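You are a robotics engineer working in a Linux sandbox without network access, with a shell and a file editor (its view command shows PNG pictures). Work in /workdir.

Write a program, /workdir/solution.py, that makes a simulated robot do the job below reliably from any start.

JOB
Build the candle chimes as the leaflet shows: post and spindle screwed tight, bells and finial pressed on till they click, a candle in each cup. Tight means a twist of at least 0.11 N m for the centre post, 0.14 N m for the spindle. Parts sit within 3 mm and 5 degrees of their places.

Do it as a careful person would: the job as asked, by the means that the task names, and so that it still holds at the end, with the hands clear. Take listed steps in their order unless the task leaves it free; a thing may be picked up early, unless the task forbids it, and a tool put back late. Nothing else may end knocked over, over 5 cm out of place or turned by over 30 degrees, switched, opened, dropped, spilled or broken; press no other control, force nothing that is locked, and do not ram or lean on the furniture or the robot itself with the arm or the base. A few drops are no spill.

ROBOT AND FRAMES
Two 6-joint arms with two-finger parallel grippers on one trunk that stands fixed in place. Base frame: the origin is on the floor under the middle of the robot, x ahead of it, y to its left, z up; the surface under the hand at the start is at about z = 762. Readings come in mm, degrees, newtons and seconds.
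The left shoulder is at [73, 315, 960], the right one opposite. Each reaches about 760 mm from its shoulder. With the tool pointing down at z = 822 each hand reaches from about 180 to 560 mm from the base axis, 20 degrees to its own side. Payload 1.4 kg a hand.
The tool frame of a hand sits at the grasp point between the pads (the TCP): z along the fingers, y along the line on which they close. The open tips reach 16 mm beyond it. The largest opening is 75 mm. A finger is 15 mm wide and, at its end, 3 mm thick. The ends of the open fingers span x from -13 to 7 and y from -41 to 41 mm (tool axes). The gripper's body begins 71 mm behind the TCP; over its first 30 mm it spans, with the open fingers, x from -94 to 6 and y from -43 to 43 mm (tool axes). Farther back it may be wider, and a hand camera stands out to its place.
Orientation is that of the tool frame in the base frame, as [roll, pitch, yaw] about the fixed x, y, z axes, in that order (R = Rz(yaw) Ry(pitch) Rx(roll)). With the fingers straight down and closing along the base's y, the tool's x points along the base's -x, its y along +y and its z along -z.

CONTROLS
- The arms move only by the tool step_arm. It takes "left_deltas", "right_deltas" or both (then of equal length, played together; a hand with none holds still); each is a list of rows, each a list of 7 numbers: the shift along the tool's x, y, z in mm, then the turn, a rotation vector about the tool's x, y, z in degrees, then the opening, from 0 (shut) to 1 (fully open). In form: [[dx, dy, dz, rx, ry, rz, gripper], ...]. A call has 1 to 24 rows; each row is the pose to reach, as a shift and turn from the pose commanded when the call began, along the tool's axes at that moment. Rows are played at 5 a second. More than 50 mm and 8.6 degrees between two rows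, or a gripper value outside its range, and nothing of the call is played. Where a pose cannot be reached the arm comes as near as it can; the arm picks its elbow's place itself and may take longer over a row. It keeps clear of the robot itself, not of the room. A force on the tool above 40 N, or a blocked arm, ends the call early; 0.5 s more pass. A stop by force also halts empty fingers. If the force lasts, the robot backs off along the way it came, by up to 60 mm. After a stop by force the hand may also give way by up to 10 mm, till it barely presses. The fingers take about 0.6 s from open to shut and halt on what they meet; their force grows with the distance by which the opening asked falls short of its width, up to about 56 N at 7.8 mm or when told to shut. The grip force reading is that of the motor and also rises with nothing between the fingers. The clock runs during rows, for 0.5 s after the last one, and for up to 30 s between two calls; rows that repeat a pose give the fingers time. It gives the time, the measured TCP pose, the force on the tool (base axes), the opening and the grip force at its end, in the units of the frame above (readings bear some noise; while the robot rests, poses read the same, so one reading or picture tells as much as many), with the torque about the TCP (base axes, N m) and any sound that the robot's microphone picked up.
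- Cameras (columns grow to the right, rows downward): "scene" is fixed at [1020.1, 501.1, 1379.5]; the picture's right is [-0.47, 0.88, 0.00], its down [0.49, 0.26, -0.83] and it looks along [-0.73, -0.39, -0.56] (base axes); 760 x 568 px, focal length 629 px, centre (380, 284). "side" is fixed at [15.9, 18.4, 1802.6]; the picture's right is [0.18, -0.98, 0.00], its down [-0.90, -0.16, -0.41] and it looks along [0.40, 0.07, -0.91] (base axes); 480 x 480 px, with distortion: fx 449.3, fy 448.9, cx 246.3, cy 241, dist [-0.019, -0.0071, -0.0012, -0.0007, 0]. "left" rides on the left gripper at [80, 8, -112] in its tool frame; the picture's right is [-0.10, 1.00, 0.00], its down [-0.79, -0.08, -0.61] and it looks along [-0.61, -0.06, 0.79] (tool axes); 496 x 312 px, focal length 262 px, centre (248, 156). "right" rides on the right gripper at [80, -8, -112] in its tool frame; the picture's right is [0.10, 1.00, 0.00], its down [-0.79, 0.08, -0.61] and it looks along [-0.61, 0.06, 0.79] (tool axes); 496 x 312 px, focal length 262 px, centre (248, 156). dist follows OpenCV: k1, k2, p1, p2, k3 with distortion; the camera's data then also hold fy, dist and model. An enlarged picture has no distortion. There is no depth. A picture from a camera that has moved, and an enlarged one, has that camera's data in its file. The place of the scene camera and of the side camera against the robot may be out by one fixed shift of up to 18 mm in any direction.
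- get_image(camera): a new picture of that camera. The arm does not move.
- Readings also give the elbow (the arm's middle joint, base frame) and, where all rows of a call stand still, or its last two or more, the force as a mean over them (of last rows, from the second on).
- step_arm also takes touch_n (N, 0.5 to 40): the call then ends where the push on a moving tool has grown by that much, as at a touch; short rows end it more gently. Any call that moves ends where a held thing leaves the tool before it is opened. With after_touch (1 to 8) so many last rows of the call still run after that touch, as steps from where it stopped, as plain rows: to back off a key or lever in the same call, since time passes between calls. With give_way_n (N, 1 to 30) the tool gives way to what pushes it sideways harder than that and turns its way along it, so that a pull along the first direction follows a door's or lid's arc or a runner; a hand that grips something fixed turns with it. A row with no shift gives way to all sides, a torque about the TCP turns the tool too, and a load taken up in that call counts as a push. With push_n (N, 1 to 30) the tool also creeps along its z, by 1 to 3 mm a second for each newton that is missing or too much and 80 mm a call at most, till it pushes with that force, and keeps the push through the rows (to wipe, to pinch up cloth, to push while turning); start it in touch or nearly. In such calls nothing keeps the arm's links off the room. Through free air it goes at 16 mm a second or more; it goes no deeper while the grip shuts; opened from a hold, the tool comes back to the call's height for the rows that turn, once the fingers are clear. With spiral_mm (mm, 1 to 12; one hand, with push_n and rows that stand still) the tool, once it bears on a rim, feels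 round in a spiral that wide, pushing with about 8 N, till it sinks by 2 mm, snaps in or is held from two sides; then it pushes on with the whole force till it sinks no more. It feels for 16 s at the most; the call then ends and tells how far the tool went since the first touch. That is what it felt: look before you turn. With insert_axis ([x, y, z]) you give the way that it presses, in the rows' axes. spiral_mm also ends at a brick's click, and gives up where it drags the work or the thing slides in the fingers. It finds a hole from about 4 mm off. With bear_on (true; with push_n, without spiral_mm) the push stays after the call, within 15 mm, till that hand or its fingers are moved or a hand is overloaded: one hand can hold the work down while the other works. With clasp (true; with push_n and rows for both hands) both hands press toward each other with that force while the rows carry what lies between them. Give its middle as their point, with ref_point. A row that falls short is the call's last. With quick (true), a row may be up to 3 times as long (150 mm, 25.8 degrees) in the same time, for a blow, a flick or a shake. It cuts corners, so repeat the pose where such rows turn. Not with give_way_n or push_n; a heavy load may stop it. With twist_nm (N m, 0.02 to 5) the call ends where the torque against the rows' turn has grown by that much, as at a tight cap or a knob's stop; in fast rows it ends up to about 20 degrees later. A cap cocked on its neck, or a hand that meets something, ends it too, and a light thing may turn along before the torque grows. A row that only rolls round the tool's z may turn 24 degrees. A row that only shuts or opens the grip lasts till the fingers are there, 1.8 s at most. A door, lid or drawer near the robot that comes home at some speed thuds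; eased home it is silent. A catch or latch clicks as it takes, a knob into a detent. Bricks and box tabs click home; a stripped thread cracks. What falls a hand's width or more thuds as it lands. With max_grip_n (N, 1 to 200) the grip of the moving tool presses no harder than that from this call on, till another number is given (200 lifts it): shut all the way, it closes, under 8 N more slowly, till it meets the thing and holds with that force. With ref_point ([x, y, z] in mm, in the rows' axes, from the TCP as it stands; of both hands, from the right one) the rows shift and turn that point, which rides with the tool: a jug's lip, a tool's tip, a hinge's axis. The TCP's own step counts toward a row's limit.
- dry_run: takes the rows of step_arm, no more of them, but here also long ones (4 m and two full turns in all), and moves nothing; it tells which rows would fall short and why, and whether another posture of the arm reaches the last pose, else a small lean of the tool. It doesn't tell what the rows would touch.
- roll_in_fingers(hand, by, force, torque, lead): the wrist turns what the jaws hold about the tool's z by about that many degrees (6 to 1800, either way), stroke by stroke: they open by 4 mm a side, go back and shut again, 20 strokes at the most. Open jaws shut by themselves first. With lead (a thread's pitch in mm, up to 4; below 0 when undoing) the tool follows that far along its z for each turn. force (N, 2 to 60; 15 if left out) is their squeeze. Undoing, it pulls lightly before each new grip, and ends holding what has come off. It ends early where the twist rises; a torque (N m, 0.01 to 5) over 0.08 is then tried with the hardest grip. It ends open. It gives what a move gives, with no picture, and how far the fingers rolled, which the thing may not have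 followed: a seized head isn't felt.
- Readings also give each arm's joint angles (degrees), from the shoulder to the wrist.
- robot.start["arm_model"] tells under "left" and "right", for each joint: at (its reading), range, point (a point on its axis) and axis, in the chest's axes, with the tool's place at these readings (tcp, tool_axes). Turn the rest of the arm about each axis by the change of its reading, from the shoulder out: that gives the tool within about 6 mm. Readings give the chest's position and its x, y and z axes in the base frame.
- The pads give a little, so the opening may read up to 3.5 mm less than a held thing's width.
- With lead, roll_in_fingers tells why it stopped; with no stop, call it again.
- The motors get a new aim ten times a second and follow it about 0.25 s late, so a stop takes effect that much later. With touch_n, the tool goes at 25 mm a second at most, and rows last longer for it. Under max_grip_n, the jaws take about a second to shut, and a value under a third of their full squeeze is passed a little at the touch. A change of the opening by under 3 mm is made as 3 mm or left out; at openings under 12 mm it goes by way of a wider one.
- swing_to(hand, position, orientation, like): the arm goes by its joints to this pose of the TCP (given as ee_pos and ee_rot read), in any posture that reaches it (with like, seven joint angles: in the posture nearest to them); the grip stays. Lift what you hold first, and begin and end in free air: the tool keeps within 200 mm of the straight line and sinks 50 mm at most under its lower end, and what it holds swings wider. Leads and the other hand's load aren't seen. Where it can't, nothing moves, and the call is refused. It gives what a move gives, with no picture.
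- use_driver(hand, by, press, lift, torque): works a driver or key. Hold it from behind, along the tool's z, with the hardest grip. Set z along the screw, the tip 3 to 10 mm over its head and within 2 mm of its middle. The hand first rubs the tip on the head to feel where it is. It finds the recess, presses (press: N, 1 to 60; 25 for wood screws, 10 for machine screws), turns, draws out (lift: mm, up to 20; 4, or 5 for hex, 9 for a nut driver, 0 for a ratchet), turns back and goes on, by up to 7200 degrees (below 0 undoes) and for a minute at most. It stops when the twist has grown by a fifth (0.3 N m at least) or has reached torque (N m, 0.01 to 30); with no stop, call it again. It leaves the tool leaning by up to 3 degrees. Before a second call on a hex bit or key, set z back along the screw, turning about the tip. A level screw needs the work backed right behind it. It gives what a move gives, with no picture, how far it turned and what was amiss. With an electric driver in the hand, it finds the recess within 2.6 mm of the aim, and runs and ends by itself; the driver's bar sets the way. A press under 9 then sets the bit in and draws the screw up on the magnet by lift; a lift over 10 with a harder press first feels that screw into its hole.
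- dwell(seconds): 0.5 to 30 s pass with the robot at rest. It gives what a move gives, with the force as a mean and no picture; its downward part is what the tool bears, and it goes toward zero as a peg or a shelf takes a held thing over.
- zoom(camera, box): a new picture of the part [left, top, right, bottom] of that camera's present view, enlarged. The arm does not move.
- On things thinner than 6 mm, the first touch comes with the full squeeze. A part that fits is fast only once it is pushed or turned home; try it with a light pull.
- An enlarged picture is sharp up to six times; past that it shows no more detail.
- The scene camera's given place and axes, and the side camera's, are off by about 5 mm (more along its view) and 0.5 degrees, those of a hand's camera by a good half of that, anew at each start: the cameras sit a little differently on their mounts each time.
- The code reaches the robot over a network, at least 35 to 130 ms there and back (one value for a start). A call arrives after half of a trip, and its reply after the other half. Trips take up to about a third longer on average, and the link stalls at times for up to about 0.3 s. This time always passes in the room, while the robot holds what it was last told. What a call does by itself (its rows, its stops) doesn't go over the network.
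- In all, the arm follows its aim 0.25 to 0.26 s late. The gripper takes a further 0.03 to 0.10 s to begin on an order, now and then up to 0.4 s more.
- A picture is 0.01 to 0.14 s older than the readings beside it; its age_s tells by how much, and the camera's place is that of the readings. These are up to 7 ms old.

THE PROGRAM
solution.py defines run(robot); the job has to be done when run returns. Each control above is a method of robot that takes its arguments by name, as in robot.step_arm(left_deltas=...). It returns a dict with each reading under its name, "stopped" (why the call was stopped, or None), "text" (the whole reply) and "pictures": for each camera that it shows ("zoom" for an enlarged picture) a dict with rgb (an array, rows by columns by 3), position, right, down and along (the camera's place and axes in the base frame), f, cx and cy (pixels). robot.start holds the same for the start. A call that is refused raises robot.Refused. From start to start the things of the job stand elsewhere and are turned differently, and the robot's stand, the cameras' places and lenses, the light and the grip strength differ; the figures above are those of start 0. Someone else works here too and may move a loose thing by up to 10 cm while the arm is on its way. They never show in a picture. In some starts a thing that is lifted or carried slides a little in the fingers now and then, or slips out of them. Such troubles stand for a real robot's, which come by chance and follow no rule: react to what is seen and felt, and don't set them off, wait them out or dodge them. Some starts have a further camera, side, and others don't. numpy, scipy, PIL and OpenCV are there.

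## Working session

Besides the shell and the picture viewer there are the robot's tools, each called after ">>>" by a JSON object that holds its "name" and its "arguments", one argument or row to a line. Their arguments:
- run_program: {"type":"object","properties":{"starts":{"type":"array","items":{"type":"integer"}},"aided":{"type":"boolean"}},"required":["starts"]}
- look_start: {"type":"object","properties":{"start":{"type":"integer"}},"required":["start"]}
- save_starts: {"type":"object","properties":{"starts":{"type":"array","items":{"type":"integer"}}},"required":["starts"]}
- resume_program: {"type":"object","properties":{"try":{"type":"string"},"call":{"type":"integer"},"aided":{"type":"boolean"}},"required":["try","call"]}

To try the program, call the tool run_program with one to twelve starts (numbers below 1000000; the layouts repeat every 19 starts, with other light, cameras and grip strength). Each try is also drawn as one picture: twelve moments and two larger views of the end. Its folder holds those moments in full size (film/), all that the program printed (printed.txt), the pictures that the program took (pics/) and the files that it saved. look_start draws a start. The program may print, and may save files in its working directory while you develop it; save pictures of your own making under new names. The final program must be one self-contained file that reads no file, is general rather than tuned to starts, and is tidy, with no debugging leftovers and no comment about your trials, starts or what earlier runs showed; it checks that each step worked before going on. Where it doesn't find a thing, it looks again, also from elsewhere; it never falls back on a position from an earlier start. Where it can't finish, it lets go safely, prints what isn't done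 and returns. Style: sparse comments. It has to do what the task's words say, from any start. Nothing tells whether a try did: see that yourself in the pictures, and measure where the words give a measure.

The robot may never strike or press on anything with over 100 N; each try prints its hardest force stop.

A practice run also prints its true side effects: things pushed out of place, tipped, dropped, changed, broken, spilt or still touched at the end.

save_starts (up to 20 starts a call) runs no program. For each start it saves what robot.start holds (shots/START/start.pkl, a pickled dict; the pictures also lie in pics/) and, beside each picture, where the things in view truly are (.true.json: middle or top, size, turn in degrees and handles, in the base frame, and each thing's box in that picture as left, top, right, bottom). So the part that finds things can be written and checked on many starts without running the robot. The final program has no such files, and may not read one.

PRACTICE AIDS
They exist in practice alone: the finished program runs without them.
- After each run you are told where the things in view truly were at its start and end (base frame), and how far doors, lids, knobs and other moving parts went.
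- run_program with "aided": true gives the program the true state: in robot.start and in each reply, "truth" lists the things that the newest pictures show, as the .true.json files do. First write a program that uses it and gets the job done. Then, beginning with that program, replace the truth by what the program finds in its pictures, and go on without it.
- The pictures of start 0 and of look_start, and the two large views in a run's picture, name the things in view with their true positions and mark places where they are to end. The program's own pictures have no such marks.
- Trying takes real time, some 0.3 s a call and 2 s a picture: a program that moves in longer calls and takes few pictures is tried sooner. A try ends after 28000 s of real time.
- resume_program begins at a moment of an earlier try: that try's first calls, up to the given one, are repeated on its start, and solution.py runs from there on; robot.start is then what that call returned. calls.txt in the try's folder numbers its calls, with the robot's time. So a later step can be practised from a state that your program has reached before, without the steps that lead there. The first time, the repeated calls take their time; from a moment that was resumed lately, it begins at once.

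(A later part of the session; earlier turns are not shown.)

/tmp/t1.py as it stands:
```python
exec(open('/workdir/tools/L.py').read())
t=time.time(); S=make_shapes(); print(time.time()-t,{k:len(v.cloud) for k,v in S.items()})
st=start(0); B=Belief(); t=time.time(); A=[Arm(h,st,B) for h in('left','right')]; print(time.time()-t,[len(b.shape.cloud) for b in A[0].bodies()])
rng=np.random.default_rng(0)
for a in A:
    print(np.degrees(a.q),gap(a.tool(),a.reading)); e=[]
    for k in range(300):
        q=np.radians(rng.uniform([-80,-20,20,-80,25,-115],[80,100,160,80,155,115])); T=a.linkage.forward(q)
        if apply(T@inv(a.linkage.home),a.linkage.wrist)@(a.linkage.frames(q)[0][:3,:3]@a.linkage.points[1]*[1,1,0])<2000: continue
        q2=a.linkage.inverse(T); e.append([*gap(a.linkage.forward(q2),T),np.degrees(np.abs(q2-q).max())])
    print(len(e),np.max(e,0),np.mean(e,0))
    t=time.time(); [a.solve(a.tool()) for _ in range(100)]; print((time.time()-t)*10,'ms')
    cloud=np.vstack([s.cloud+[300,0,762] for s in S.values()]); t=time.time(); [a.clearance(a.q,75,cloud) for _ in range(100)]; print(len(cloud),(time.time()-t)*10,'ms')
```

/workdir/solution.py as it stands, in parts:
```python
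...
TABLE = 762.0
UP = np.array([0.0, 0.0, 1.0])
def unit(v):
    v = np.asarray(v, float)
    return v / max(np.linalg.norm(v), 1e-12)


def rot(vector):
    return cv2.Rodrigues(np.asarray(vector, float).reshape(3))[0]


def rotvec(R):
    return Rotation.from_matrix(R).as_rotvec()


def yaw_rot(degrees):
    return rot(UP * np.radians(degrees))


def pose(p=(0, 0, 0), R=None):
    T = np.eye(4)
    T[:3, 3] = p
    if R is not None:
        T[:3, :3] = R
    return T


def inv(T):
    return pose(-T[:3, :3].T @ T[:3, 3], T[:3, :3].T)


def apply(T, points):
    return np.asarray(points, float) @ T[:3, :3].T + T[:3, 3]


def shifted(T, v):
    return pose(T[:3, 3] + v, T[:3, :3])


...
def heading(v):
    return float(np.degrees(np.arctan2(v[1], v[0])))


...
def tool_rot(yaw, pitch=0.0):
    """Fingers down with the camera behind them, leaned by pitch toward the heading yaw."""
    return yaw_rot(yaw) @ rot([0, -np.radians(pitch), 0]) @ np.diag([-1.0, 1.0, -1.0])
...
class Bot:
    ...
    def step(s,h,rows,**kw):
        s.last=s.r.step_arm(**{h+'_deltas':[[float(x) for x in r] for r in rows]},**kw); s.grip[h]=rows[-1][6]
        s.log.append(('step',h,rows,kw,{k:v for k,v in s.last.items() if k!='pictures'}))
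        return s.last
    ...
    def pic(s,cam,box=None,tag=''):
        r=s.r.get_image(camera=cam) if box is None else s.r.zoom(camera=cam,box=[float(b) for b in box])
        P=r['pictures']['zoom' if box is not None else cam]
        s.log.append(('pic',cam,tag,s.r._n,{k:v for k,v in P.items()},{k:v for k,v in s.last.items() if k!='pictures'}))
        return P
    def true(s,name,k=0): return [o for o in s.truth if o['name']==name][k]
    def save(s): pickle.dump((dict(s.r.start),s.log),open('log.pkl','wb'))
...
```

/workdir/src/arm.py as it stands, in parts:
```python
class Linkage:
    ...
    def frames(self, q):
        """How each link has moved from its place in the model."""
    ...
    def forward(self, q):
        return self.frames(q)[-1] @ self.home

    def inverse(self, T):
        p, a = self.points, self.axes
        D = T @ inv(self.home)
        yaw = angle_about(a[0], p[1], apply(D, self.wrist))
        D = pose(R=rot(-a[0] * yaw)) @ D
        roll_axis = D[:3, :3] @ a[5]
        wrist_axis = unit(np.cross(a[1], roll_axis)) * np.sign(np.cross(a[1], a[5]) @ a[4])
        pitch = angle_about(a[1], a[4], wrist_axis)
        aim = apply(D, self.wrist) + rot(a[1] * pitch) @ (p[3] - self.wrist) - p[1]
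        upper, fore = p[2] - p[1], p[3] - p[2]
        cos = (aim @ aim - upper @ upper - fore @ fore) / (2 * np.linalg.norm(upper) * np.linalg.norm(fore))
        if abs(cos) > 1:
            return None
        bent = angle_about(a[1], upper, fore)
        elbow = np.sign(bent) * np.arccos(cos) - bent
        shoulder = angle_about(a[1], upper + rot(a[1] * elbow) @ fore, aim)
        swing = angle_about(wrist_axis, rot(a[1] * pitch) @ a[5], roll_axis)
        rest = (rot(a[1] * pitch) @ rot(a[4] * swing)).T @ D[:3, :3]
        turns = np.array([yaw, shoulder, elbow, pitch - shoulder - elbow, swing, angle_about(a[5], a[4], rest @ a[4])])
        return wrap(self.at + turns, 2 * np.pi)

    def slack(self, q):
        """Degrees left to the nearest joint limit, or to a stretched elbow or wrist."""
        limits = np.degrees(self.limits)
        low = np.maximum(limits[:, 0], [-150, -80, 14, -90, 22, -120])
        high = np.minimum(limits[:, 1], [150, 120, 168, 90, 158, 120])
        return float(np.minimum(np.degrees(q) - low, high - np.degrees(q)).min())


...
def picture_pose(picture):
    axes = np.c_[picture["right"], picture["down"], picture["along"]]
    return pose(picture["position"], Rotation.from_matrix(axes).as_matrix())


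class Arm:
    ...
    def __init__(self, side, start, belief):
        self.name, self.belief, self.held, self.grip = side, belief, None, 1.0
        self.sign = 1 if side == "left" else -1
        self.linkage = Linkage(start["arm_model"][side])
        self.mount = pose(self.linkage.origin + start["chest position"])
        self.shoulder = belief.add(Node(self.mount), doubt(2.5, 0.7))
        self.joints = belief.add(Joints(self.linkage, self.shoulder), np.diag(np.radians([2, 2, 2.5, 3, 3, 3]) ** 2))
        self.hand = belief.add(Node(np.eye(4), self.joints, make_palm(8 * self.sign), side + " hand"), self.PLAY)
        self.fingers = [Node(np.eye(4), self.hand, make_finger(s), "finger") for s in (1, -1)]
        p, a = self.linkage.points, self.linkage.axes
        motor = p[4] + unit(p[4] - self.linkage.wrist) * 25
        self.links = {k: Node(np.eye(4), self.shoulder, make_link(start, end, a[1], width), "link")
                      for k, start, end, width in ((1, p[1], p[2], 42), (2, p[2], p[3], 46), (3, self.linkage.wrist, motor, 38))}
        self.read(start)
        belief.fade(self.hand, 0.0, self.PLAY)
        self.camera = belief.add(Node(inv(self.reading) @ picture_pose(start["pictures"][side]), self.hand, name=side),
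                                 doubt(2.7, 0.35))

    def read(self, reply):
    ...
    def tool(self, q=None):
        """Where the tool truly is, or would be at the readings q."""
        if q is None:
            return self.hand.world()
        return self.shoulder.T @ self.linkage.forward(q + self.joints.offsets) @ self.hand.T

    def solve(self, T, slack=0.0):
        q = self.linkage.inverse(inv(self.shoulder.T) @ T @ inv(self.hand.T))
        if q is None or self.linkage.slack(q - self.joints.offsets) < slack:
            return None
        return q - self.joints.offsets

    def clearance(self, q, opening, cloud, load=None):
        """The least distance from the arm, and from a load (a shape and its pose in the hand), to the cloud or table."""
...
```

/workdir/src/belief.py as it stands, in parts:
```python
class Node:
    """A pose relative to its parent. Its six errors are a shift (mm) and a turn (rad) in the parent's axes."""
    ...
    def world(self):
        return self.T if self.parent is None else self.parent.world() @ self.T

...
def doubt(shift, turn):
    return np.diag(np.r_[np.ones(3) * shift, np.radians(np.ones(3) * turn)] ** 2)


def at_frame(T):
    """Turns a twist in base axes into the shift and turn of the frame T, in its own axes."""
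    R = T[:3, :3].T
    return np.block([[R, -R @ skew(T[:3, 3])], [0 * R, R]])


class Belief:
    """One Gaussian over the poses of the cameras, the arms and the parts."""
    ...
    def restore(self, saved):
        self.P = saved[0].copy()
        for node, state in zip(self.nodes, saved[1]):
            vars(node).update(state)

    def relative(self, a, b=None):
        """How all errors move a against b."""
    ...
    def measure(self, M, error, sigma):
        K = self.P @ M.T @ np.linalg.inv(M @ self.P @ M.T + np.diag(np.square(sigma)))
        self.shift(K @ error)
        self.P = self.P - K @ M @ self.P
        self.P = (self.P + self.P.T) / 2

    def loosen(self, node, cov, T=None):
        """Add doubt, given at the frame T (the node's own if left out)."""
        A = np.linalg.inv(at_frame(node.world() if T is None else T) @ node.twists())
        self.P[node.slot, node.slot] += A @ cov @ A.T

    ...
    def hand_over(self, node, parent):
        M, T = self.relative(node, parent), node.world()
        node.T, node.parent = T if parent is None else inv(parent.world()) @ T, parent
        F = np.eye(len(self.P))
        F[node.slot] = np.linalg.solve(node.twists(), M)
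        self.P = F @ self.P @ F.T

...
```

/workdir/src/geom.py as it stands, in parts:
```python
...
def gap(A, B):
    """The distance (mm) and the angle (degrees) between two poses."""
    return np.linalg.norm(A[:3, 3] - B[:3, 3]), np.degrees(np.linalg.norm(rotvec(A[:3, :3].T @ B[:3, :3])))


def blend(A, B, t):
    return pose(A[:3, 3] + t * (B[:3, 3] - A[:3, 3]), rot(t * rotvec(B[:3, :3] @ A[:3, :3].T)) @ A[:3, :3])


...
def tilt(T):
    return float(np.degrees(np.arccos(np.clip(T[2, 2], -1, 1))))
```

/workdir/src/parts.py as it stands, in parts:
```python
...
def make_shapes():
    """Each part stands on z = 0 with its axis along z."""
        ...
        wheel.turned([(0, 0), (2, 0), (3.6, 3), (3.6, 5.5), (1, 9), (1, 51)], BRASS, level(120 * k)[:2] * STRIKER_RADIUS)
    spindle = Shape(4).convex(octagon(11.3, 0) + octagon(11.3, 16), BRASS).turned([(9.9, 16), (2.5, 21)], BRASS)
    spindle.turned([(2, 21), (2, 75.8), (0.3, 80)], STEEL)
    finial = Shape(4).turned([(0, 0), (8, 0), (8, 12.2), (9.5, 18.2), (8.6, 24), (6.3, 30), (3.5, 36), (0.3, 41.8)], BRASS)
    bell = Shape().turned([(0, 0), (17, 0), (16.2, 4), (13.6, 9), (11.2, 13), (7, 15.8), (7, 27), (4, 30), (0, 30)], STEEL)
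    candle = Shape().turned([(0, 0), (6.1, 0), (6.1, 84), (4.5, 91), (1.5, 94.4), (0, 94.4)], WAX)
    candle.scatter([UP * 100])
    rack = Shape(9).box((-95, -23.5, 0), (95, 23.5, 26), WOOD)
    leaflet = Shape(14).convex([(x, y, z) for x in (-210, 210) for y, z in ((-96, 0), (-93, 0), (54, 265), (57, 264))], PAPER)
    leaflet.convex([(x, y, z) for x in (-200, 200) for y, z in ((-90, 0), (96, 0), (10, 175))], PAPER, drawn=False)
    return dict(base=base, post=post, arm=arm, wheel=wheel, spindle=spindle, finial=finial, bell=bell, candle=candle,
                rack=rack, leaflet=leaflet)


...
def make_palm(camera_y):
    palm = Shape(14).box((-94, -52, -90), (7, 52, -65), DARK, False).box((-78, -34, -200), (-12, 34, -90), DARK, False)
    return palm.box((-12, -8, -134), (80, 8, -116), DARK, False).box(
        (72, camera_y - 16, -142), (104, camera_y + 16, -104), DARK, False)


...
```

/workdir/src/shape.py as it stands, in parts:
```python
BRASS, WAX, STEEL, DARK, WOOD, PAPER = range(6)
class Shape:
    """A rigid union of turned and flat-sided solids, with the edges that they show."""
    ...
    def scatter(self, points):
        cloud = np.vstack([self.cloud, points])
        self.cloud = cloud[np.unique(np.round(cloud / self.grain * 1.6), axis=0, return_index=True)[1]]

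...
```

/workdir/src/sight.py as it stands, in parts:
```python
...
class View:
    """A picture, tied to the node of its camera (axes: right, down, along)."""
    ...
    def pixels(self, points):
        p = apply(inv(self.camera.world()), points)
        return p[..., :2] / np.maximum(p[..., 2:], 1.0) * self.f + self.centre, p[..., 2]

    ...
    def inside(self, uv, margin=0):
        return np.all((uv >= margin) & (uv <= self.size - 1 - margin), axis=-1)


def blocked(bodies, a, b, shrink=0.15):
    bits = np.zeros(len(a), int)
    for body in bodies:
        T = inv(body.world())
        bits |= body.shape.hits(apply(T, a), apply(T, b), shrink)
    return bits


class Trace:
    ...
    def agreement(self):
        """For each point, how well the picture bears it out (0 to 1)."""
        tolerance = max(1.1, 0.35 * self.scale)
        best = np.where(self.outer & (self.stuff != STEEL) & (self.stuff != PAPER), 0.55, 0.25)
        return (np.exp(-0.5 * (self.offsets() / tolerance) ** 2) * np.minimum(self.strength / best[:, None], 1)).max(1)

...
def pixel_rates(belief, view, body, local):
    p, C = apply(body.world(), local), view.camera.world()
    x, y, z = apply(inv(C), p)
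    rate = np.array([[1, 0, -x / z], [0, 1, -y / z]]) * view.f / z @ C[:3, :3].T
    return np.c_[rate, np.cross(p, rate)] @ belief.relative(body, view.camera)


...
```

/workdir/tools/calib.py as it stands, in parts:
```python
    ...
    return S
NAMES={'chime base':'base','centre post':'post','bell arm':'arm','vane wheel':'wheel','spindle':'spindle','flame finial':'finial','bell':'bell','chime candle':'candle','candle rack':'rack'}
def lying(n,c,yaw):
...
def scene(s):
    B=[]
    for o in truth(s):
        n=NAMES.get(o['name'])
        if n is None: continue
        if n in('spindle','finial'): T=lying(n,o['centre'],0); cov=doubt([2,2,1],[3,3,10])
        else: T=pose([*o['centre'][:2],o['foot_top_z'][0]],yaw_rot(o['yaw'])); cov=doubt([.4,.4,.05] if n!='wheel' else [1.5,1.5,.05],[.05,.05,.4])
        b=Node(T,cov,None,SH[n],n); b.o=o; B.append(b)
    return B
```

```bash
cd /workdir; python3 - <<'E'
s=open('src/arm.py').read()
s=s.replace('''    def inverse(self, T):
        p, a''','''    def inverse(self, T):
        q = self.closed_form(T)
        return None if q is None else self.closed_form(shifted(T, T[:3, 3] - self.forward(q)[:3, 3]))

    def closed_form(self, T):
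        p, a''')
open('src/arm.py','w').write(s)
s=open('src/shape.py').read()
s=s.replace("cloud / self.grain * 1.6","cloud / self.grain * 1.2")
open('src/shape.py','w').write(s)
s=open('src/parts.py').read()
s=s.replace("leaflet = Shape(14)","leaflet = Shape(20)").replace("palm = Shape(14)","palm = Shape(16)")
open('src/parts.py','w').write(s)
E
cat > src/cell.py <<'E'
class Trouble(Exception):
    pass


class Cell:
    """The robot, what is believed about the table, and moving and looking among it."""

    def __init__(self, robot):
        self.robot, self.belief, self.shapes = robot, Belief(), make_shapes()
        self.random = np.random.default_rng(0)
        self.arms = [Arm(side, robot.start, self.belief) for side in ("left", "right")]
        self.cameras = {arm.name: arm.camera for arm in self.arms}
        self.frames = {}
        for name, picture in robot.start["pictures"].items():
            if name not in self.cameras:
                self.cameras[name] = self.belief.add(Node(picture_pose(picture), name=name), doubt(10, 0.6))
            self.frames[name] = View(picture, self.cameras[name])
        self.fixed = [name for name in self.cameras if name not in ("left", "right")]
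        self.stand = Node(np.eye(4), None, Shape(20).box((-80, -440, 780), (146, 440, 858), DARK, False)
                          .box((-40, -40, 858), (40, 40, 1500), DARK, False), "stand")
        self.things, self.reply = [], robot.start

    def other(self, arm):
        return self.arms[1 - self.arms.index(arm)]

    def bodies(self):
        return self.things + [self.stand] + [body for arm in self.arms for body in arm.bodies()]

    def cloud(self, arm, without=(), alone=False):
        bodies = self.things + [self.stand] + ([] if alone else self.other(arm).bodies())
        return np.vstack([apply(b.world(), b.shape.cloud) for b in bodies if b is not arm.held and b not in without])

    def call(self, name, **arguments):
        reply = getattr(self.robot, name)(**arguments)
        if "left_ee_pos" in reply:
            self.reply = reply
            for arm in self.arms:
                arm.read(reply)
        return reply

    def play(self, arm, path, grip=None, rest=1, **options):
        """Go through these joint readings, one row each, and rest some rows at the last."""
        arm.grip = arm.grip if grip is None else float(np.clip(grip, 0, 1))
        here = arm.linkage.forward(arm.q)
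        poses = [arm.linkage.forward(q) for q in path] or [here]
        poses += poses[-1:] * rest
        while poses:
            rows = []
            for T in poses[:24]:
                step = inv(here) @ T
                turn = np.degrees(rotvec(step[:3, :3]))
                if np.linalg.norm(turn) > 165:
                    break
                rows.append([*map(float, step[:3, 3]), *map(float, turn), arm.grip])
            reply = self.call("step_arm", **{arm.name + "_deltas": rows}, **options)
            if reply["stopped"]:
                break
            here, poses = poses[len(rows) - 1], poses[len(rows):]
        return reply

    def straight(self, arm, A, B, step=30.0, turn=7.0, slack=0.0):
        """Joint readings along a straight line of the tool, or None if it leaves the arm's reach."""
        distance, angle = gap(A, B)
        count = int(max(distance / step, angle / turn)) + 1
        path = [arm.solve(blend(A, B, (k + 1) / count), slack) for k in range(count)]
        return None if any(q is None for q in path) else path

    def line(self, arm, T, step=30.0, turn=7.0, **options):
        path = self.straight(arm, arm.tool(), T, step, turn, slack=-4.0)
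        if path is None:
            raise Trouble("out of reach")
        return self.play(arm, path, **options)

    def settle(self, arm, T, within=0.8, tries=4):
        for _ in range(tries):
            distance, angle = gap(arm.tool(), T)
            if distance < within and angle < 0.7 * within:
                break
            self.line(arm, T, step=12)

    def jaws(self, arm, width, rest=3, **options):
        return self.play(arm, [], grip=width / Arm.STROKE, rest=rest, **options)

    def load(self, arm):
        if arm.held is None:
            return None
        low, high = arm.held.shape.corners.min(0), arm.held.shape.corners.max(0)
        return Shape(99).box(low, high, DARK, False), arm.held.T

    def between(self, arm, a, b, step):
        """Readings from a to b, so close that no part of the hand goes much farther than step between them."""
        distance = np.abs(b - a) @ [420, 420, 380, 240, 170, 110]
        count = int(0.75 * distance / step) + 1
        return [a + (b - a) * (k + 1) / count for k in range(count)]

    def route(self, arm, goal, margin):
        """Corners of a way in joint space that keeps the margin, or what its ends allow of it."""
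        cloud, load, start = self.cloud(arm), self.load(arm), arm.q
        ends = [(arm.tool(q), arm.clearance(q, arm.opening, cloud, load)) for q in (start, goal)]

        def free(q):
            T = arm.tool(q)
            need = min(margin, *(room - 1.5 + 0.12 * max(0.0, sum(gap(T, end)) - 15) for end, room in ends))
            return arm.clearance(q, arm.opening, cloud, load) >= need

        def clear(a, b):
            path = self.between(arm, a, b, 14)
            return all(free(path[k]) for k in self.random.permutation(len(path)))

        if clear(start, goal):
            return [start, goal]
        trees = [[(start, None)], [(goal, None)]]
        spread = np.radians([18, 18, 22, 30, 12, 25])
        for attempt in range(700):
            grown, far = trees[attempt % 2], trees[1 - attempt % 2]
            seed = grown[self.random.integers(len(grown))][0]
            if attempt < 12 or self.random.random() < 0.3:
                q = arm.solve(shifted(arm.tool(seed), self.random.normal([-10, 0, 55], [25, 25, 30])), 4)
            else:
                q = seed + (far[0][0] - seed) * self.random.random() * 0.6 + self.random.normal(0, spread) * self.random.random()
            if q is None or arm.linkage.slack(q) < 4 or not free(q):
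                continue
            near = min(grown, key=lambda n: np.abs(n[0] - q).sum())
            if not clear(near[0], q):
                continue
            grown.append((q, near))
            for link in sorted(far, key=lambda n: np.abs(n[0] - q).sum())[:2]:
                if clear(q, link[0]):
                    corners = (ancestors(grown[-1])[::-1] + ancestors(link))[::1 if grown is trees[0] else -1]
                    k = 0
                    while k < len(corners) - 2:
                        if clear(corners[k], corners[k + 2]):
                            del corners[k + 1]
                        else:
                            k += 1
                    return corners
        return None

    def travel(self, arm, goal, margin=24.0):
        corners = self.route(arm, goal, margin) or self.route(arm, goal, margin / 2)
        if corners is None:
            raise Trouble("no free way")
        path = []
        for a, b in zip(corners[:-1], corners[1:]):
            fine, last = self.between(arm, a, b, 6), arm.linkage.forward(a)
            for k, q in enumerate(fine):
                T = arm.linkage.forward(q)
                ease = min(1.0, 0.4 + min(k, len(fine) - k) / 16)
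                if max(np.divide(gap(last, T), (34, 6.4))) > ease or k == len(fine) - 1:
                    path.append(q)
                    last = T
        if self.play(arm, path)["stopped"]:
            raise Trouble("the arm was stopped on its way")

    def shoot(self, camera, bodies=None, margin=8.0):
        """A picture, enlarged to these bodies with a margin in mm; None if they are out of view."""
        frame = self.frames[camera]
        if bodies is None:
            return View(self.call("get_image", camera=camera)["pictures"][camera], frame.camera)
        uv, depth = frame.pixels(np.vstack([apply(b.world(), b.shape.corners) for b in bodies]))
        if depth.min() < 20 or frame.inside(uv).mean() < 0.2:
            return None
        M = pixel_rates(self.belief, frame, bodies[0], bodies[0].shape.corners.mean(0))
        pad = margin * frame.f / depth.mean() + 2.5 * np.sqrt(np.diag(M @ self.belief.P @ M.T))
        low, high = np.maximum(uv.min(0) - pad, 0), np.minimum(uv.max(0) + pad, frame.size)
        half = frame.size * np.clip(((high - low) / frame.size).max(), 1 / 6, 1) / 2
        middle = np.clip((low + high) / 2, half, frame.size - half)
        box = [*map(float, middle - half), *map(float, middle + half)]
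        return View(self.call("zoom", camera=camera, box=box)["pictures"]["zoom"], frame.camera)

    def seen_share(self, camera, body):
        """The share of the body's surface that nothing else hides from the camera."""
        frame = self.frames[camera]
        points = apply(body.world(), body.shape.cloud[::len(body.shape.cloud) // 60 + 1])
        uv, depth = frame.pixels(points)
        back = (frame.eye() - points) / np.linalg.norm(frame.eye() - points, axis=1)[:, None]
        hidden = blocked([b for b in self.bodies() if b is not body], points + back, frame.eye() - back * 24)
        return float(np.mean(frame.inside(uv, 4) & (depth > 30) & (hidden == 0)))

    def match(self, view, body, least=0.45):
        """Fit a body to a picture, and keep the result only if the picture bears it out. Gives its support."""
        saved = self.belief.save()
        trace = register(self.belief, view, body, self.bodies())
        if trace is None or trace.support() < least or trace.surprise > 6.5:
            self.belief.restore(saved)
            return None if trace is None else 0.0
        return trace.support()

    def look(self, camera, bodies, also=()):
        """Measure the bodies, and others that happen to be in the picture. Gives the support of each."""
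        view = self.shoot(camera, bodies)
        if view is None:
            return [None] * len(bodies)
        for arm in self.arms:
            if arm.name == camera:
                for finger in arm.fingers:
                    self.match(view, finger, 0.6)
        order = sorted({*bodies, *also}, key=lambda b: (-len(b.shape.cloud), b.name, b.slot.start))
        support = {body: self.match(view, body) for body in order}
        return [support[body] for body in bodies]


def ancestors(node):
    return [node[0]] + (ancestors(node[1]) if node[1] else [])
E
cat > dev.py <<'E'
import pickle as _pk, sys as _sys, types as _ty, os as _os, time as _time
np.set_printoptions(suppress=True,linewidth=200,precision=1)
_LOG=open('log.txt','w')
def say(*a): print(*a,file=_LOG,flush=True)
_N=[0]; _TRUTH={}; _PIC=[0]
def _short(a): return {k:(v if not k.endswith('deltas') else '%d rows to %s'%(len(v),np.round(v[-1],2).tolist())) for k,v in a.items() if k!='box'}
_call=Cell.call
def _c(s,name,**a):
    r=_call(s,name,**a); _N[0]+=1
    if 'truth' in r: s.truth=r['truth']
    if name in('zoom','get_image'): _PIC[0]+=1
    else:
        h=[x for x in s.arms if x.name+'_deltas' in a or a.get('hand')==x.name]
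        x=h[0] if h else s.arms[1]
        std={'time_s','stopped','text','pictures','truth','chest position','chest axes'}
        extra={k:v for k,v in r.items() if k not in std and not k.startswith(('left_','right_')) and 'joints allow' not in k}
        say('  #%d t%.0f %s %s -> %s F%s Mz%.2f op%.1f sq%.0f %s %s'%(_N[0],r['time_s'],name[:4],_short(a),x.tool()[:3,3],x.force,x.torque[2],x.opening,x.squeeze,r['stopped'] or '',extra or ''))
    return r
Cell.call=_c
_reg=register; _SEEN=[]
def register(belief,view,body,bodies):
    before=inv(view.camera.world())@body.world(); t=_reg(belief,view,body,bodies)
    if not hasattr(view,'im'):
        view.im=np.ascontiguousarray(view.rgb[...,::-1]).copy(); view.n=_N[0]; view.k=0
    if t is not None:
        uv=view.pixels(apply(body.world(),t.local))[0]
        for p,k,o in zip(uv,t.agreement(),t.outer):
            c=((0,255,0) if o else (255,255,0)) if k>.4 else ((0,0,255) if o else (255,0,255))
            cv2.circle(view.im,tuple(np.round(p*8).astype(int)),6,c,-1,cv2.LINE_AA,3)
        d=gap(before,inv(view.camera.world())@body.world())
        view.k+=1; cv2.putText(view.im,'%s %.2f s%.1f'%(body.name,t.support(),t.surprise),(2,11*view.k),0,.38,(255,0,0))
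        say('    @%d %s: %s sup %.2f n%d surprise %.1f moved %.1fmm %.1fdeg'%(view.n,view.camera.name,body.name,t.support(),len(uv),t.surprise,*d))
    cv2.imwrite('v%04d_%s.jpg'%(view.n,view.camera.name),view.im,[1,90])
    return t
_NAMES={'chime base':'base','centre post':'post','bell arm':'arm','vane wheel':'wheel','spindle':'spindle','flame finial':'finial','bell':'bell','chime candle':'candle','candle rack':'rack','leaflet':'leaflet'}
def tell(s,names=None):
    for o in getattr(s,'truth',None) or []:
        n=_NAMES.get(o['name'])
        if n and (names is None or n in names): say('    TRUE',n,o['centre'],'yaw',o['yaw'],'tilt',o['tilt'],o['foot_top_z'],{k:v for k,v in o.items() if k not in('name','centre','yaw','tilt','foot_top_z','size','box')} or '')
_mod=_ty.ModuleType('devmod'); _sys.modules['devmod']=_mod
def checkpoint(s,tag):
    for k,v in list(globals().items()):
        if isinstance(v,type) and v.__module__ in(__name__,'builtins','devmod') and v.__qualname__==k and k[0]!='_':
            try: v.__module__='devmod'; setattr(_mod,k,v)
            except TypeError: pass
    r,rep=s.robot,s.reply; s.robot=None; s.reply={k:v for k,v in rep.items() if k not in('pictures',)}
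    _pk.dump((_N[0],s),open('ck_%s.pkl'%tag,'wb')); s.robot,s.reply=r,rep; say('CHECKPOINT',tag,'call',_N[0])
def resume(robot,path):
    for k,v in list(globals().items()):
        if isinstance(v,type): setattr(_mod,k,v)
    _N[0],s=_pk.load(open(path,'rb')); s.robot=robot; s.shapes=make_shapes()
    for b in s.things: b.shape=s.shapes[b.name]
    return s
E
cat > mk.sh <<'E'
#!/bin/bash
# usage: mk.sh [extra files...]  builds solution.py
cd /workdir; : > solution.py
for f in $(cat order.txt); do [ -f src/$f.py ] && { cat src/$f.py; printf '\n\n'; } >> solution.py; done
for f in "$@"; do cat $f >> solution.py; printf '\n\n' >> solution.py; done
python3 - <<'P'
s=open('/workdir/solution.py').read().rstrip()+'\n'; open('/workdir/solution.py','w').write(s); compile(s,'s','exec')
P
E
chmod +x mk.sh; export OMP_NUM_THREADS=1 OPENBLAS_NUM_THREADS=1; python3 /tmp/t1.py; head -20 runs/005_start10/calls.txt | cut -c1-200; ls runs/005_start10
```

```text
0.14983248710632324 {'base': 1195, 'post': 382, 'arm': 553, 'wheel': 1196, 'spindle': 252, 'finial': 180, 'bell': 173, 'candle': 163, 'rack': 506, 'leaflet': 1330}
0.054036617279052734 [480, 309, 309, 477, 400, 150]
[-49.56   2.66 102.04  75.17  90.77 -49.46] (np.float64(0.0013559779818416618), np.float64(0.0009316190852504797))
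280 [0.   0.   0.02] [0. 0. 0.]
0.5655932426452637 ms
5930 1.125502586364746 ms
[47.68 24.29 75.11 80.24 89.67 47.48] (np.float64(0.0028677832169292437), np.float64(0.003094955501790353))
285 [0.   0.01 0.07] [0.   0.   0.01]
0.6736540794372559 ms
5930 1.2237548828125 ms
1 2.6 s step_arm
2 2.7 s zoom
3 2.8 s zoom
4 5.5 s step_arm
5 5.6 s zoom
6 5.7 s zoom
7 8.3 s step_arm
8 8.4 s zoom
9 8.5 s zoom
10 12.3 s step_arm
11 12.4 s zoom
12 12.5 s zoom
13 15.2 s step_arm
14 15.2 s zoom
15 15.3 s zoom
16 18.0 s step_arm
17 18.1 s zoom
18 18.2 s zoom
19 19.8 s step_arm
20 19.9 s zoom
calls.txt
film
film.png
log.pkl
log.txt
pics
printed.txt
solution.py
```

```bash
cd /workdir; cat > src/job.py <<'E'
PAD = np.array([-1.5, 0.0, 7.5])
FINGER_EDGE = np.array([[5.9, 0, 16], [-6.7, 0, 16], [7, 0, -13.4]])

# width between the pads, lowest height of the fingers on the part, squeeze, leans of the tool
GRIPS = dict(post=(19.2, 69.0, 40, (0, 15, 30, 45)), candle=(12.2, 58.0, 12, (0, 15, 30, 45, 60)),
             arm=(18.0, 2.5, 30, (0, -12, 15, 30, 42)), bell=(14.0, 16.8, 50, (0, -12, 15, 30, 45)),
             wheel=(16.0, 61.0, 25, (0, 15, 30, 45, 60)), spindle=(20.8, 2.0, 45, (0, -12, 50, 65)),
             finial=(16.0, 1.0, 50, (0, 20, 40)))


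def grip_on(name, yaw, pitch):
    """The tool's pose in the frame of an upright part."""
    R = tool_rot(yaw, pitch)
    height = GRIPS[name][1] - ((FINGER_EDGE - PAD) @ R[2]).min()
    return pose(UP * height - R @ PAD, R)


class Job(Cell):
    def add(self, name, T, cov):
        self.things.append(self.belief.add(Node(T, None, self.shapes[name], name), cov))
        return self.things[-1]

    def part(self, name):
        return next(thing for thing in self.things if thing.name == name)

    def azimuth(self, arm, point):
        return heading(point - arm.mount[:3, 3])

    def room(self, arm, poses, opening, cloud, load=None, slack=5.0):
        """The least clearance and the least joint slack over these poses of the tool, or None if one is out of reach."""
        path = []
        for T in poses:
            path.append(arm.solve(T, slack))
            if path[-1] is None:
                return None
        return min(arm.clearance(q, opening, cloud, load) for q in path), min(map(arm.linkage.slack, path))

    def viewpoint(self, arm, point, distance, yaw, pitch):
        R = tool_rot(self.azimuth(arm, point) + yaw, pitch)
        return pose(point - R @ (arm.camera.T[:3, 3] + distance * unit([-0.36, 0, 1])), R)

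    def park(self, arm):
        goal = arm.solve(pose([250, 470 * arm.sign, 985], tool_rot(40 * arm.sign, 10)))
        if gap(arm.tool(), arm.tool(goal))[0] > 40:
            self.travel(arm, goal)

    def calibrate(self, arm, target):
        self.park(self.other(arm))
        cloud = self.cloud(arm)
        for yaw, pitch in ((0, 25), (-55, 5), (55, 5)):
            options = [self.viewpoint(arm, target.middle(), distance, yaw * k, pitch + more)
                       for k in (1, 0.5) for more in (0, 15, 30) for distance in (300, 350)]
            T = next((T for T in options if (self.room(arm, [T], arm.opening, cloud) or [0])[0] > 40), None)
            if T is not None:
                self.travel(arm, arm.solve(T), 35)
                self.look(arm.name, [target], self.things)

    def second_look(self, bodies, count=1):
        shares = {camera: min(self.seen_share(camera, body) for body in bodies) for camera in self.fixed}
        for camera in sorted(shares, key=shares.get)[::-1][:count]:
            if shares[camera] > 0.2:
                self.look(camera, bodies)

    def choose(self, part, seats, hover, yaws):
        """The hand, the grip and the seat that leave the most room at both ends."""
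        width, _, _, pitches = GRIPS[part.name]
        options = []
        for arm in self.arms:
            cloud = self.cloud(arm, alone=True)
            bare = self.cloud(arm, [part], alone=True)
            for pitch in pitches:
                def rate(T, opening, cloud, rise):
                    found = self.room(arm, [T, shifted(T, UP * rise)], opening, cloud)
                    if found is None or found[0] < 1.0:
                        return None
                    return 12 * np.log(min(found[0], 15)) + 6 * np.log(min(found[1], 25)) - 0.04 * abs(np.degrees(arm.solve(T)[5]))
                for yaw in yaws:
                    G = grip_on(part.name, yaw, pitch)
                    here = rate(part.world() @ G, width + 22, cloud, 45)
                    for seat in seats(G) if here is not None else []:
                        there = rate(seat @ G, width + 10, bare, hover)
                        if there is not None:
                            options.append((here + there - 0.15 * abs(pitch), arm, G, seat))
        if not options:
            raise Trouble("no grip on the " + part.name)
        return max(options, key=lambda option: option[0])[1:]

    def pick(self, arm, part, G):
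        width, _, force, _ = GRIPS[part.name]
        self.park(self.other(arm))
        self.jaws(arm, width + 26, rest=0, max_grip_n=force)
        self.travel(arm, arm.solve(shifted(part.world() @ G, UP * 45)))
        self.look(arm.name, [part], self.things)
        self.second_look([part])
        self.settle(arm, shifted(part.world() @ G, UP * 22), 2.0, 2)
        self.look(arm.name, [part], self.things)
        self.line(arm, shifted(part.world() @ G, UP * 2), step=8)
        self.look(arm.name, [part])
        self.settle(arm, part.world() @ G)
        self.jaws(arm, 0, rest=4, max_grip_n=force)
        self.grasped(arm, part)
        self.line(arm, shifted(arm.tool(), UP * 40), step=10)
        self.look(arm.name, [part])

    def grasped(self, arm, part):
        self.belief.hand_over(part, arm.hand)
        arm.held = part
        self.belief.loosen(part, doubt([0.8, 3, 0.8], [3, 1.5, 5]), arm.tool() @ pose(PAD))
        for z in (0, 20):
            point = apply(part.T, apply(inv(part.T), PAD) * UP + UP * z)
            M = (at_frame(arm.tool() @ pose(point)) @ self.belief.relative(part, arm.hand))[1:2]
            self.belief.measure(M, -point[1:2], [0.3])

    def aim(self, arm, seat):
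        """The tool's pose that puts the held part's axis on that of the seat, with the least turn."""
        T = arm.held.world()
        R = rot(np.cross(T[:3, 2], seat[:3, 2])) @ T[:3, :3]
        return pose(seat[:3, 3], R) @ inv(arm.held.T)
E
cat > exp/x1.py <<'E'
def truth_init(s):
    seen=set(); s.truth=s.robot.start['truth']
    for o in s.truth:
        n=_NAMES.get(o['name'])
        if n is None or (n,*o['centre']) in seen: continue
        seen.add((n,*o['centre']))
        if n in('spindle','finial'):
            yaw=o['yaw']
            R=yaw_rot(yaw)@rot([0,np.radians(95 if n=='finial' else 90),0]); T=pose(np.array([*o['centre'][:2],TABLE+(10.4 if n=='spindle' else 9.2)])-R[:,2]*(40 if n=='spindle' else 20.5),R)
            t=s.add(n,T,doubt([3,3,.5],[3,3,10]))
            if n=='spindle':
                best=[]
                for yaw in range(0,360,15):
                    R=yaw_rot(yaw)@rot([0,np.pi/2,0]); t.T=pose(np.array([*o['centre'][:2],TABLE+10.4])-R[:,2]*40,R); T=t.T
                    sv=s.belief.save(); sc=0
                    for c in s.fixed:
                        tr=_reg(s.belief,s.frames[c],t,s.bodies()); sc+=tr.support() if tr else 0; s.belief.restore(sv)
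                    best.append((sc,yaw,T))
                t.T=max(best,key=lambda b:b[0])[2]
        else: s.add(n,pose([*o['centre'][:2],o['foot_top_z'][0]],yaw_rot(o['yaw'])),doubt([2,2,.15],[.15,.15,2]))
        if n=='base':
            for c in s.fixed: s.match(s.frames[c],s.things[-1])
def spins(T,step=20): return [T@pose(R=yaw_rot(a)) for a in range(0,360,step)]
def hover(s,arm,seat,rise,refs,ahead=12):
    part=arm.held
    s.travel(arm,arm.solve(shifted(seat()@inv(part.T),UP*(rise+ahead))))
    for k in range(3):
        s.look(arm.name,[part,*refs]); s.second_look([part,*refs])
        T=shifted(s.aim(arm,seat()),UP*rise); off=inv(seat())@part.world()
        say('HOVER off',off[:3,3],'tilt %.1f'%tilt(off),'sd',np.sqrt(np.diag(s.belief.spread(part,refs[0],pose(part.world()[:3,3]))))[:3]); tell(s,[part.name,refs[0].name])
        if k and np.hypot(*off[:2,3])<1 and tilt(off)<1: break
        s.settle(arm,T,.6)
def run(robot):
    s=Job(robot); truth_init(s); base=s.part('base'); post=s.part('post')
    for c in s.fixed: s.look(c,[base],s.things)
    for arm in s.arms[::-1]:
        s.calibrate(arm,base); say('offsets',np.degrees(arm.joints.offsets))
    checkpoint(s,'cal')
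    arm,G,seat=s.choose(post,lambda G:spins(base.world()@pose([0,0,21.6]),30),30,range(0,360,45))
    say('chosen',arm.name,np.degrees(arm.solve(post.world()@G)),np.degrees(arm.solve(seat@G)),tilt(G))
    local=inv(base.world())@seat
    s.pick(arm,post,G); tell(s,['post'])
    hover(s,arm,lambda:base.world()@local,17,[base])
    checkpoint(s,'hover')
    down=[float(x) for x in -arm.tool()[2,:3]]
    r=s.play(arm,[],rest=2,push_n=8,spiral_mm=4,insert_axis=down); say(r['text'][-400:])
    s.look(arm.name,[post,base]); say('OFF',(inv(base.world())@post.world())[:3,3]); tell(s,['post','base'])
    checkpoint(s,'on')
    for k in range(3):
        r=s.call('roll_in_fingers',hand=arm.name,by=720,force=20,torque=.2,lead=1); say(r['text'][-500:])
        if k==0: s.belief.hand_over(post,base); arm.held=None
        s.belief.loosen(base,doubt([5,5,0],[0,0,15])); s.belief.loosen(post,doubt([2,2,3],[2,2,0]))
        s.look(arm.name,[post,base]); say('OFF',(inv(base.world())@post.world())[:3,3]); tell(s,['post','base'])
E
./mk.sh dev.py exp/x1.py; cat > tools/fake.py <<'E'
# a kinematic stand-in, to catch errors in the code before a run
import sys, os, pickle, json, glob, time
import numpy as np
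from scipy.spatial.transform import Rotation as Ro
s=int(sys.argv[1]); st=pickle.load(open(f'/workdir/shots/{s}/start.pkl','rb'))
st['truth']=[o for f in glob.glob(f'/workdir/shots/{s}/pics/*.true.json') for o in json.load(open(f))['things']]
class R:
    class Refused(Exception): pass
    start=st
    def __init__(s): s.r={k:v for k,v in st.items() if k not in('pictures','arm_model')}
    def step_arm(s,**k):
        s.r=dict(s.r)
        for h in('left','right'):
            if h+'_deltas' in k:
                rows=np.array(k[h+'_deltas']); assert len(rows)<=24
                d=np.vstack([np.zeros(7),rows]); assert np.linalg.norm(np.diff(d[:,:3],axis=0),axis=1).max()<50
                q=Ro.from_rotvec(d[:,3:6],degrees=True); assert np.degrees((q[:-1].inv()*q[1:]).magnitude()).max()<8.6
                M=Ro.from_euler('xyz',s.r[h+'_ee_rot'],degrees=True)
                s.r[h+'_ee_pos']=list(np.array(s.r[h+'_ee_pos'])+M.apply(rows[-1,:3])); s.r[h+'_ee_rot']=list((M*q[-1]).as_euler('xyz',degrees=True)); s.r[h+'_opening']=max(15,75*rows[-1,6]); s.r['time_s']+=.5+.2*len(rows)
        return s.r
    def roll_in_fingers(s,**k): return s.r
    def dwell(s,**k): return s.r
    def get_image(s,camera): return {'pictures':{camera:dict(st['pictures'][camera],rgb=st['pictures'][camera]['rgb']*0)}}
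    def zoom(s,camera,box): return {'pictures':{'zoom':dict(st['pictures'][camera],rgb=st['pictures'][camera]['rgb']*0)}}
os.makedirs('/tmp/fake',exist_ok=True); os.chdir('/tmp/fake')
g={'__name__':'solution'}; exec(compile(open('/workdir/solution.py').read(),'/workdir/solution.py','exec'),g)
t=time.time(); g['run'](R()); print('cpu',time.time()-t)
E
export OMP_NUM_THREADS=1 OPENBLAS_NUM_THREADS=1; python3 tools/fake.py 0 2>&1 | tail -8; grep -v '@' /tmp/fake/log.txt | cut -c1-170 | grep -v '^\(left\|right\|chest\)' | head -30
```

```text
cpu 13.929585695266724
  #3 t2 step {'left_deltas': '9 rows to [-50.67, -48.33, -6.15, -2.73, -9.86, -39.87, 1.0]'} -> [250. 470. 985.] F[ 0.3 -0.5 -0.1] Mz0.00 op75.0 sq0  
  #4 t5 step {'right_deltas': '11 rows to [-55.96, 33.49, 55.47, -10.12, -23.27, -47.85, 1.0]'} -> [328.   16.9 924.4] F[ 0.4 -0.2 -0.1] Mz0.04 op75.0 sq0  
  #6 t8 step {'right_deltas': '10 rows to [-51.33, 62.19, 15.62, 21.05, 4.61, 50.83, 1.0]'} -> [316.3  97.8 932. ] F[ 0.4 -0.2 -0.1] Mz0.04 op75.0 sq0  
  #8 t12 step {'right_deltas': '18 rows to [-94.05, -84.98, 34.23, -37.62, 0.0, -103.37, 1.0]'} -> [406.5   2.4 932. ] F[ 0.4 -0.2 -0.1] Mz0.04 op75.0 sq0  
offsets [0. 0. 0. 0. 0. 0.]
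  #10 t17 step {'right_deltas': '24 rows to [378.15, 264.34, -194.03, 37.22, 4.1, 138.93, 1.0]'} -> [ 250. -470.  985.] F[ 0.4 -0.2 -0.1] Mz0.04 op75.0 sq0  
  #11 t20 step {'left_deltas': '14 rows to [180.47, -304.72, 29.16, 22.04, -12.9, 69.9, 1.0]'} -> [313.6 125.6 924.9] F[ 0.3 -0.5 -0.1] Mz0.00 op75.0 sq0  
  #13 t23 step {'left_deltas': '11 rows to [-68.27, 33.27, 6.8, 14.3, 18.43, 53.38, 1.0]'} -> [386.  118.1 947.6] F[ 0.3 -0.5 -0.1] Mz0.00 op75.0 sq0  
  #15 t27 step {'left_deltas': '17 rows to [-56.13, -24.24, 4.91, -9.59, 0.0, -109.58, 1.0]'} -> [363.7  61.  947.6] F[ 0.3 -0.5 -0.1] Mz0.00 op75.0 sq0  
offsets [0. 0. 0. 0. 0. 0.]
CHECKPOINT cal call 16
chosen right [28.5 36.8 85.4 42.9 91.7  6.3] [48.8 53.7 50.7 60.9 93.1 11.6] 165.00000000000003
  #17 t30 step {'left_deltas': '15 rows to [-50.17, 421.89, -33.12, -2.36, -4.96, -17.95, 1.0]'} -> [250. 470. 985.] F[ 0.3 -0.5 -0.1] Mz0.00 op75.0 sq0  
  #18 t31 step {'right_deltas': '1 rows to [0.0, 0.0, 0.0, 0.0, 0.0, 0.0, 0.6]', 'max_grip_n': 40} -> [ 250. -470.  985.] F[ 0.4 -0.2 -0.1] Mz0.04 op45.2 sq0  
  #19 t35 step {'right_deltas': '18 rows to [109.47, 414.74, 74.14, -13.41, -4.5, -60.55, 0.6]'} -> [443.9 -91.3 893. ] F[ 0.4 -0.2 -0.1] Mz0.04 op45.2 sq0  
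  #22 t36 step {'right_deltas': '3 rows to [5.95, 0.0, 22.21, -0.0, -0.0, 0.0, 0.6]'} -> [443.9 -91.3 870. ] F[ 0.4 -0.2 -0.1] Mz0.04 op45.2 sq0  
  #24 t37 step {'right_deltas': '4 rows to [5.18, -0.0, 19.32, 0.0, -0.0, 0.0, 0.6]'} -> [443.9 -91.3 850. ] F[ 0.4 -0.2 -0.1] Mz0.04 op45.2 sq0  
  #26 t38 step {'right_deltas': '2 rows to [0.52, -0.0, 1.93, -0.0, 0.0, -0.0, 0.6]'} -> [443.9 -91.3 848. ] F[ 0.4 -0.2 -0.1] Mz0.04 op45.2 sq0  
  #27 t40 step {'right_deltas': '5 rows to [0.0, 0.0, 0.0, 0.0, 0.0, 0.0, 0.0]', 'max_grip_n': 40} -> [443.9 -91.3 848. ] F[ 0.4 -0.2 -0.1] Mz0.04 op15.0 sq0  
  #28 t42 step {'right_deltas': '6 rows to [-10.35, 0.0, -38.64, 0.0, 0.0, -0.0, 0.0]'} -> [443.9 -91.3 888. ] F[ 0.4 -0.2 -0.1] Mz0.04 op15.0 sq0  
    TRUE post [447.0, -90.0, 830.0] yaw -113.0 tilt 0 [762.0, 899.0] 
    TRUE post [447.0, -90.0, 830.0] yaw -113.0 tilt 0 [762.0, 899.0] 
    TRUE post [447.0, -90.0, 830.0] yaw -113.0 tilt 0 [762.0, 899.0] 
    TRUE post [447.0, -90.0, 830.0] yaw -113.0 tilt 0 [762.0, 899.0] 
  #30 t44 step {'right_deltas': '9 rows to [-18.24, 177.88, -6.09, -3.84, -0.02, -14.31, 0.0]'} -> [392.1  79.7 898.6] F[ 0.4 -0.2 -0.1] Mz0.04 op15.0 sq0  
HOVER off [-0.  0. 29.] tilt 0.0 sd [6.9 5.6 4. ]
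    TRUE base [395.0, 82.0, 779.0] yaw 172.0 tilt 0 [762.0, 796.0] 
    TRUE post [447.0, -90.0, 830.0] yaw -113.0 tilt 0 [762.0, 899.0] 
    TRUE base [395.0, 82.0, 779.0] yaw 172.0 tilt 0 [762.0, 796.0] 
    TRUE post [447.0, -90.0, 830.0] yaw -113.0 tilt 0 [762.0, 899.0] 
```

```bash
cd /workdir; sed -i "s/^    s=Job(robot); truth_init(s); base/    GRIPS['post']=(19.2,69.,40,(0,)); s=Job(robot); truth_init(s); base/" exp/x1.py; sed -i "s/say(r\['text'\]\[-[0-9]*:\])/say([l for l in r['text'].split('\\\\n') if not l.startswith(('left','right','chest','time'))])/g" exp/x1.py; ./mk.sh dev.py exp/x1.py
```

```text
(no output)
```

>>> {"name": "run_program", "arguments": {
  "starts": [2,11],
  "aided": true
}}

```text
start 2: the program crashed; ended at 13 s after 8 calls; force stops 0; side effects: none; picture: runs/006_start2/film.png
truly, at the start (base frame, mm): chime base middle [311.0, 26.0, 779.0], turned -85.0 degrees; chime candle middle [291.0, 319.0, 818.0], turned -87.0 degrees; chime candle middle [293.0, 274.0, 818.0], turned -87.0 degrees; chime candle middle [295.0, 229.0, 818.0], turned -87.0 degrees; chime candle middle [297.0, 184.0, 818.0], turned -87.0 degrees; bell arm middle [202.0, -203.0, 775.0], turned -83.0 degrees; vane wheel middle [384.0, -224.0, 806.0], turned 112.0 degrees; centre post middle [336.0, -90.0, 830.0], turned -105.0 degrees; spindle middle [463.0, -3.0, 773.0], turned -142.0 degrees; bell middle [361.0, 393.0, 777.0], turned -21.0 degrees; bell middle [486.0, 495.0, 777.0], turned -176.0 degrees; flame finial middle [272.0, 396.0, 771.0], turned 22.0 degrees; candle rack middle [294.0, 251.0, 775.0], turned -87.0 degrees; leaflet middle [620.0, 14.0, 895.0], turned -85.0 degrees
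truly, at the end (base frame, mm): chime base middle [311.0, 26.0, 779.0], turned -85.0 degrees; chime candle middle [291.0, 319.0, 818.0], turned -87.0 degrees; chime candle middle [293.0, 274.0, 818.0], turned -87.0 degrees; chime candle middle [295.0, 229.0, 818.0], turned -87.0 degrees; chime candle middle [297.0, 184.0, 818.0], turned -87.0 degrees; bell arm middle [202.0, -203.0, 775.0], turned -83.0 degrees; vane wheel middle [384.0, -224.0, 806.0], turned 112.0 degrees; centre post middle [336.0, -90.0, 830.0], turned -105.0 degrees; spindle middle [463.0, -3.0, 773.0], turned -142.0 degrees; bell middle [361.0, 393.0, 777.0], turned -21.0 degrees; bell middle [486.0, 495.0, 777.0], turned -176.0 degrees; flame finial middle [272.0, 396.0, 771.0], turned 22.0 degrees; candle rack middle [294.0, 251.0, 775.0], turned -87.0 degrees; leaflet middle [620.0, 14.0, 895.0], turned -85.0 degrees
Traceback (most recent call last):
  File "solution.py", line 1192, in run
    s.calibrate(arm,base); say('offsets',np.degrees(arm.joints.offsets))
    ~~~~~~~~~~~^^^^^^^^^^
  File "solution.py", line 1035, in calibrate
    self.travel(arm, arm.solve(T), 35)
    ~~~~~~~~~~~^^^^^^^^^^^^^^^^^^^^^^^
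  File "solution.py", line 926, in travel
    if self.play(arm, path)["stopped"]:
       ~~~~~~~~~^^^^^^^^^^^
  File "solution.py", line 829, in play
    reply = self.call("step_arm", **{arm.name + "_deltas": rows}, **options)
  File "solution.py", line 1109, in _c
    r=_call(s,name,**a); _N[0]+=1
  File "solution.py", line 808, in call
    reply = getattr(self.robot, name)(**arguments)
Refused: row 6 steps farther than a row can; nothing moved

start 11: the program ran to its end; ended at 159 s after 51 calls; force stops 0; side effects: none; picture: runs/006_start11/film.png
truly, at the start (base frame, mm): chime base middle [303.0, 69.0, 779.0], turned 87.0 degrees; chime candle middle [380.0, 358.0, 818.0], turned -90.0 degrees; chime candle middle [380.0, 313.0, 818.0], turned -90.0 degrees; chime candle middle [380.0, 268.0, 818.0], turned -90.0 degrees; chime candle middle [380.0, 223.0, 818.0], turned -90.0 degrees; bell arm middle [202.0, -241.0, 775.0], turned -100.0 degrees; vane wheel middle [335.0, -252.0, 806.0], turned 162.0 degrees; centre post middle [269.0, -97.0, 830.0], turned -62.0 degrees; spindle middle [176.0, -49.0, 773.0], turned -147.0 degrees; bell middle [232.0, 199.0, 777.0], turned -149.0 degrees; bell middle [219.0, 347.0, 777.0], turned -105.0 degrees; flame finial middle [453.0, 270.0, 771.0], turned 84.0 degrees; candle rack middle [380.0, 290.0, 775.0], turned -90.0 degrees; leaflet middle [585.0, -163.0, 895.0], turned -73.0 degrees
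truly, at the end (base frame, mm): chime base middle [303.0, 69.0, 779.0], turned 87.0 degrees; chime candle middle [380.0, 358.0, 818.0], turned -90.0 degrees; chime candle middle [380.0, 313.0, 818.0], turned -90.0 degrees; chime candle middle [380.0, 268.0, 818.0], turned -90.0 degrees; chime candle middle [380.0, 223.0, 818.0], turned -90.0 degrees; bell arm middle [202.0, -241.0, 775.0], turned -100.0 degrees; vane wheel middle [335.0, -252.0, 806.0], turned 162.0 degrees; centre post middle [349.0, -48.0, 772.0], turned 115.0 degrees; spindle middle [176.0, -49.0, 773.0], turned -147.0 degrees; bell middle [232.0, 199.0, 777.0], turned -149.0 degrees; bell middle [219.0, 347.0, 777.0], turned -105.0 degrees; flame finial middle [453.0, 270.0, 771.0], turned 84.0 degrees; candle rack middle [380.0, 290.0, 775.0], turned -90.0 degrees; leaflet middle [585.0, -163.0, 895.0], turned -73.0 degrees; travel candle middle [-30.0, -570.0, 758.0], turned -168.0 degrees; tea light box middle [-20.0, -670.0, 757.0], turned 178.0 degrees
```

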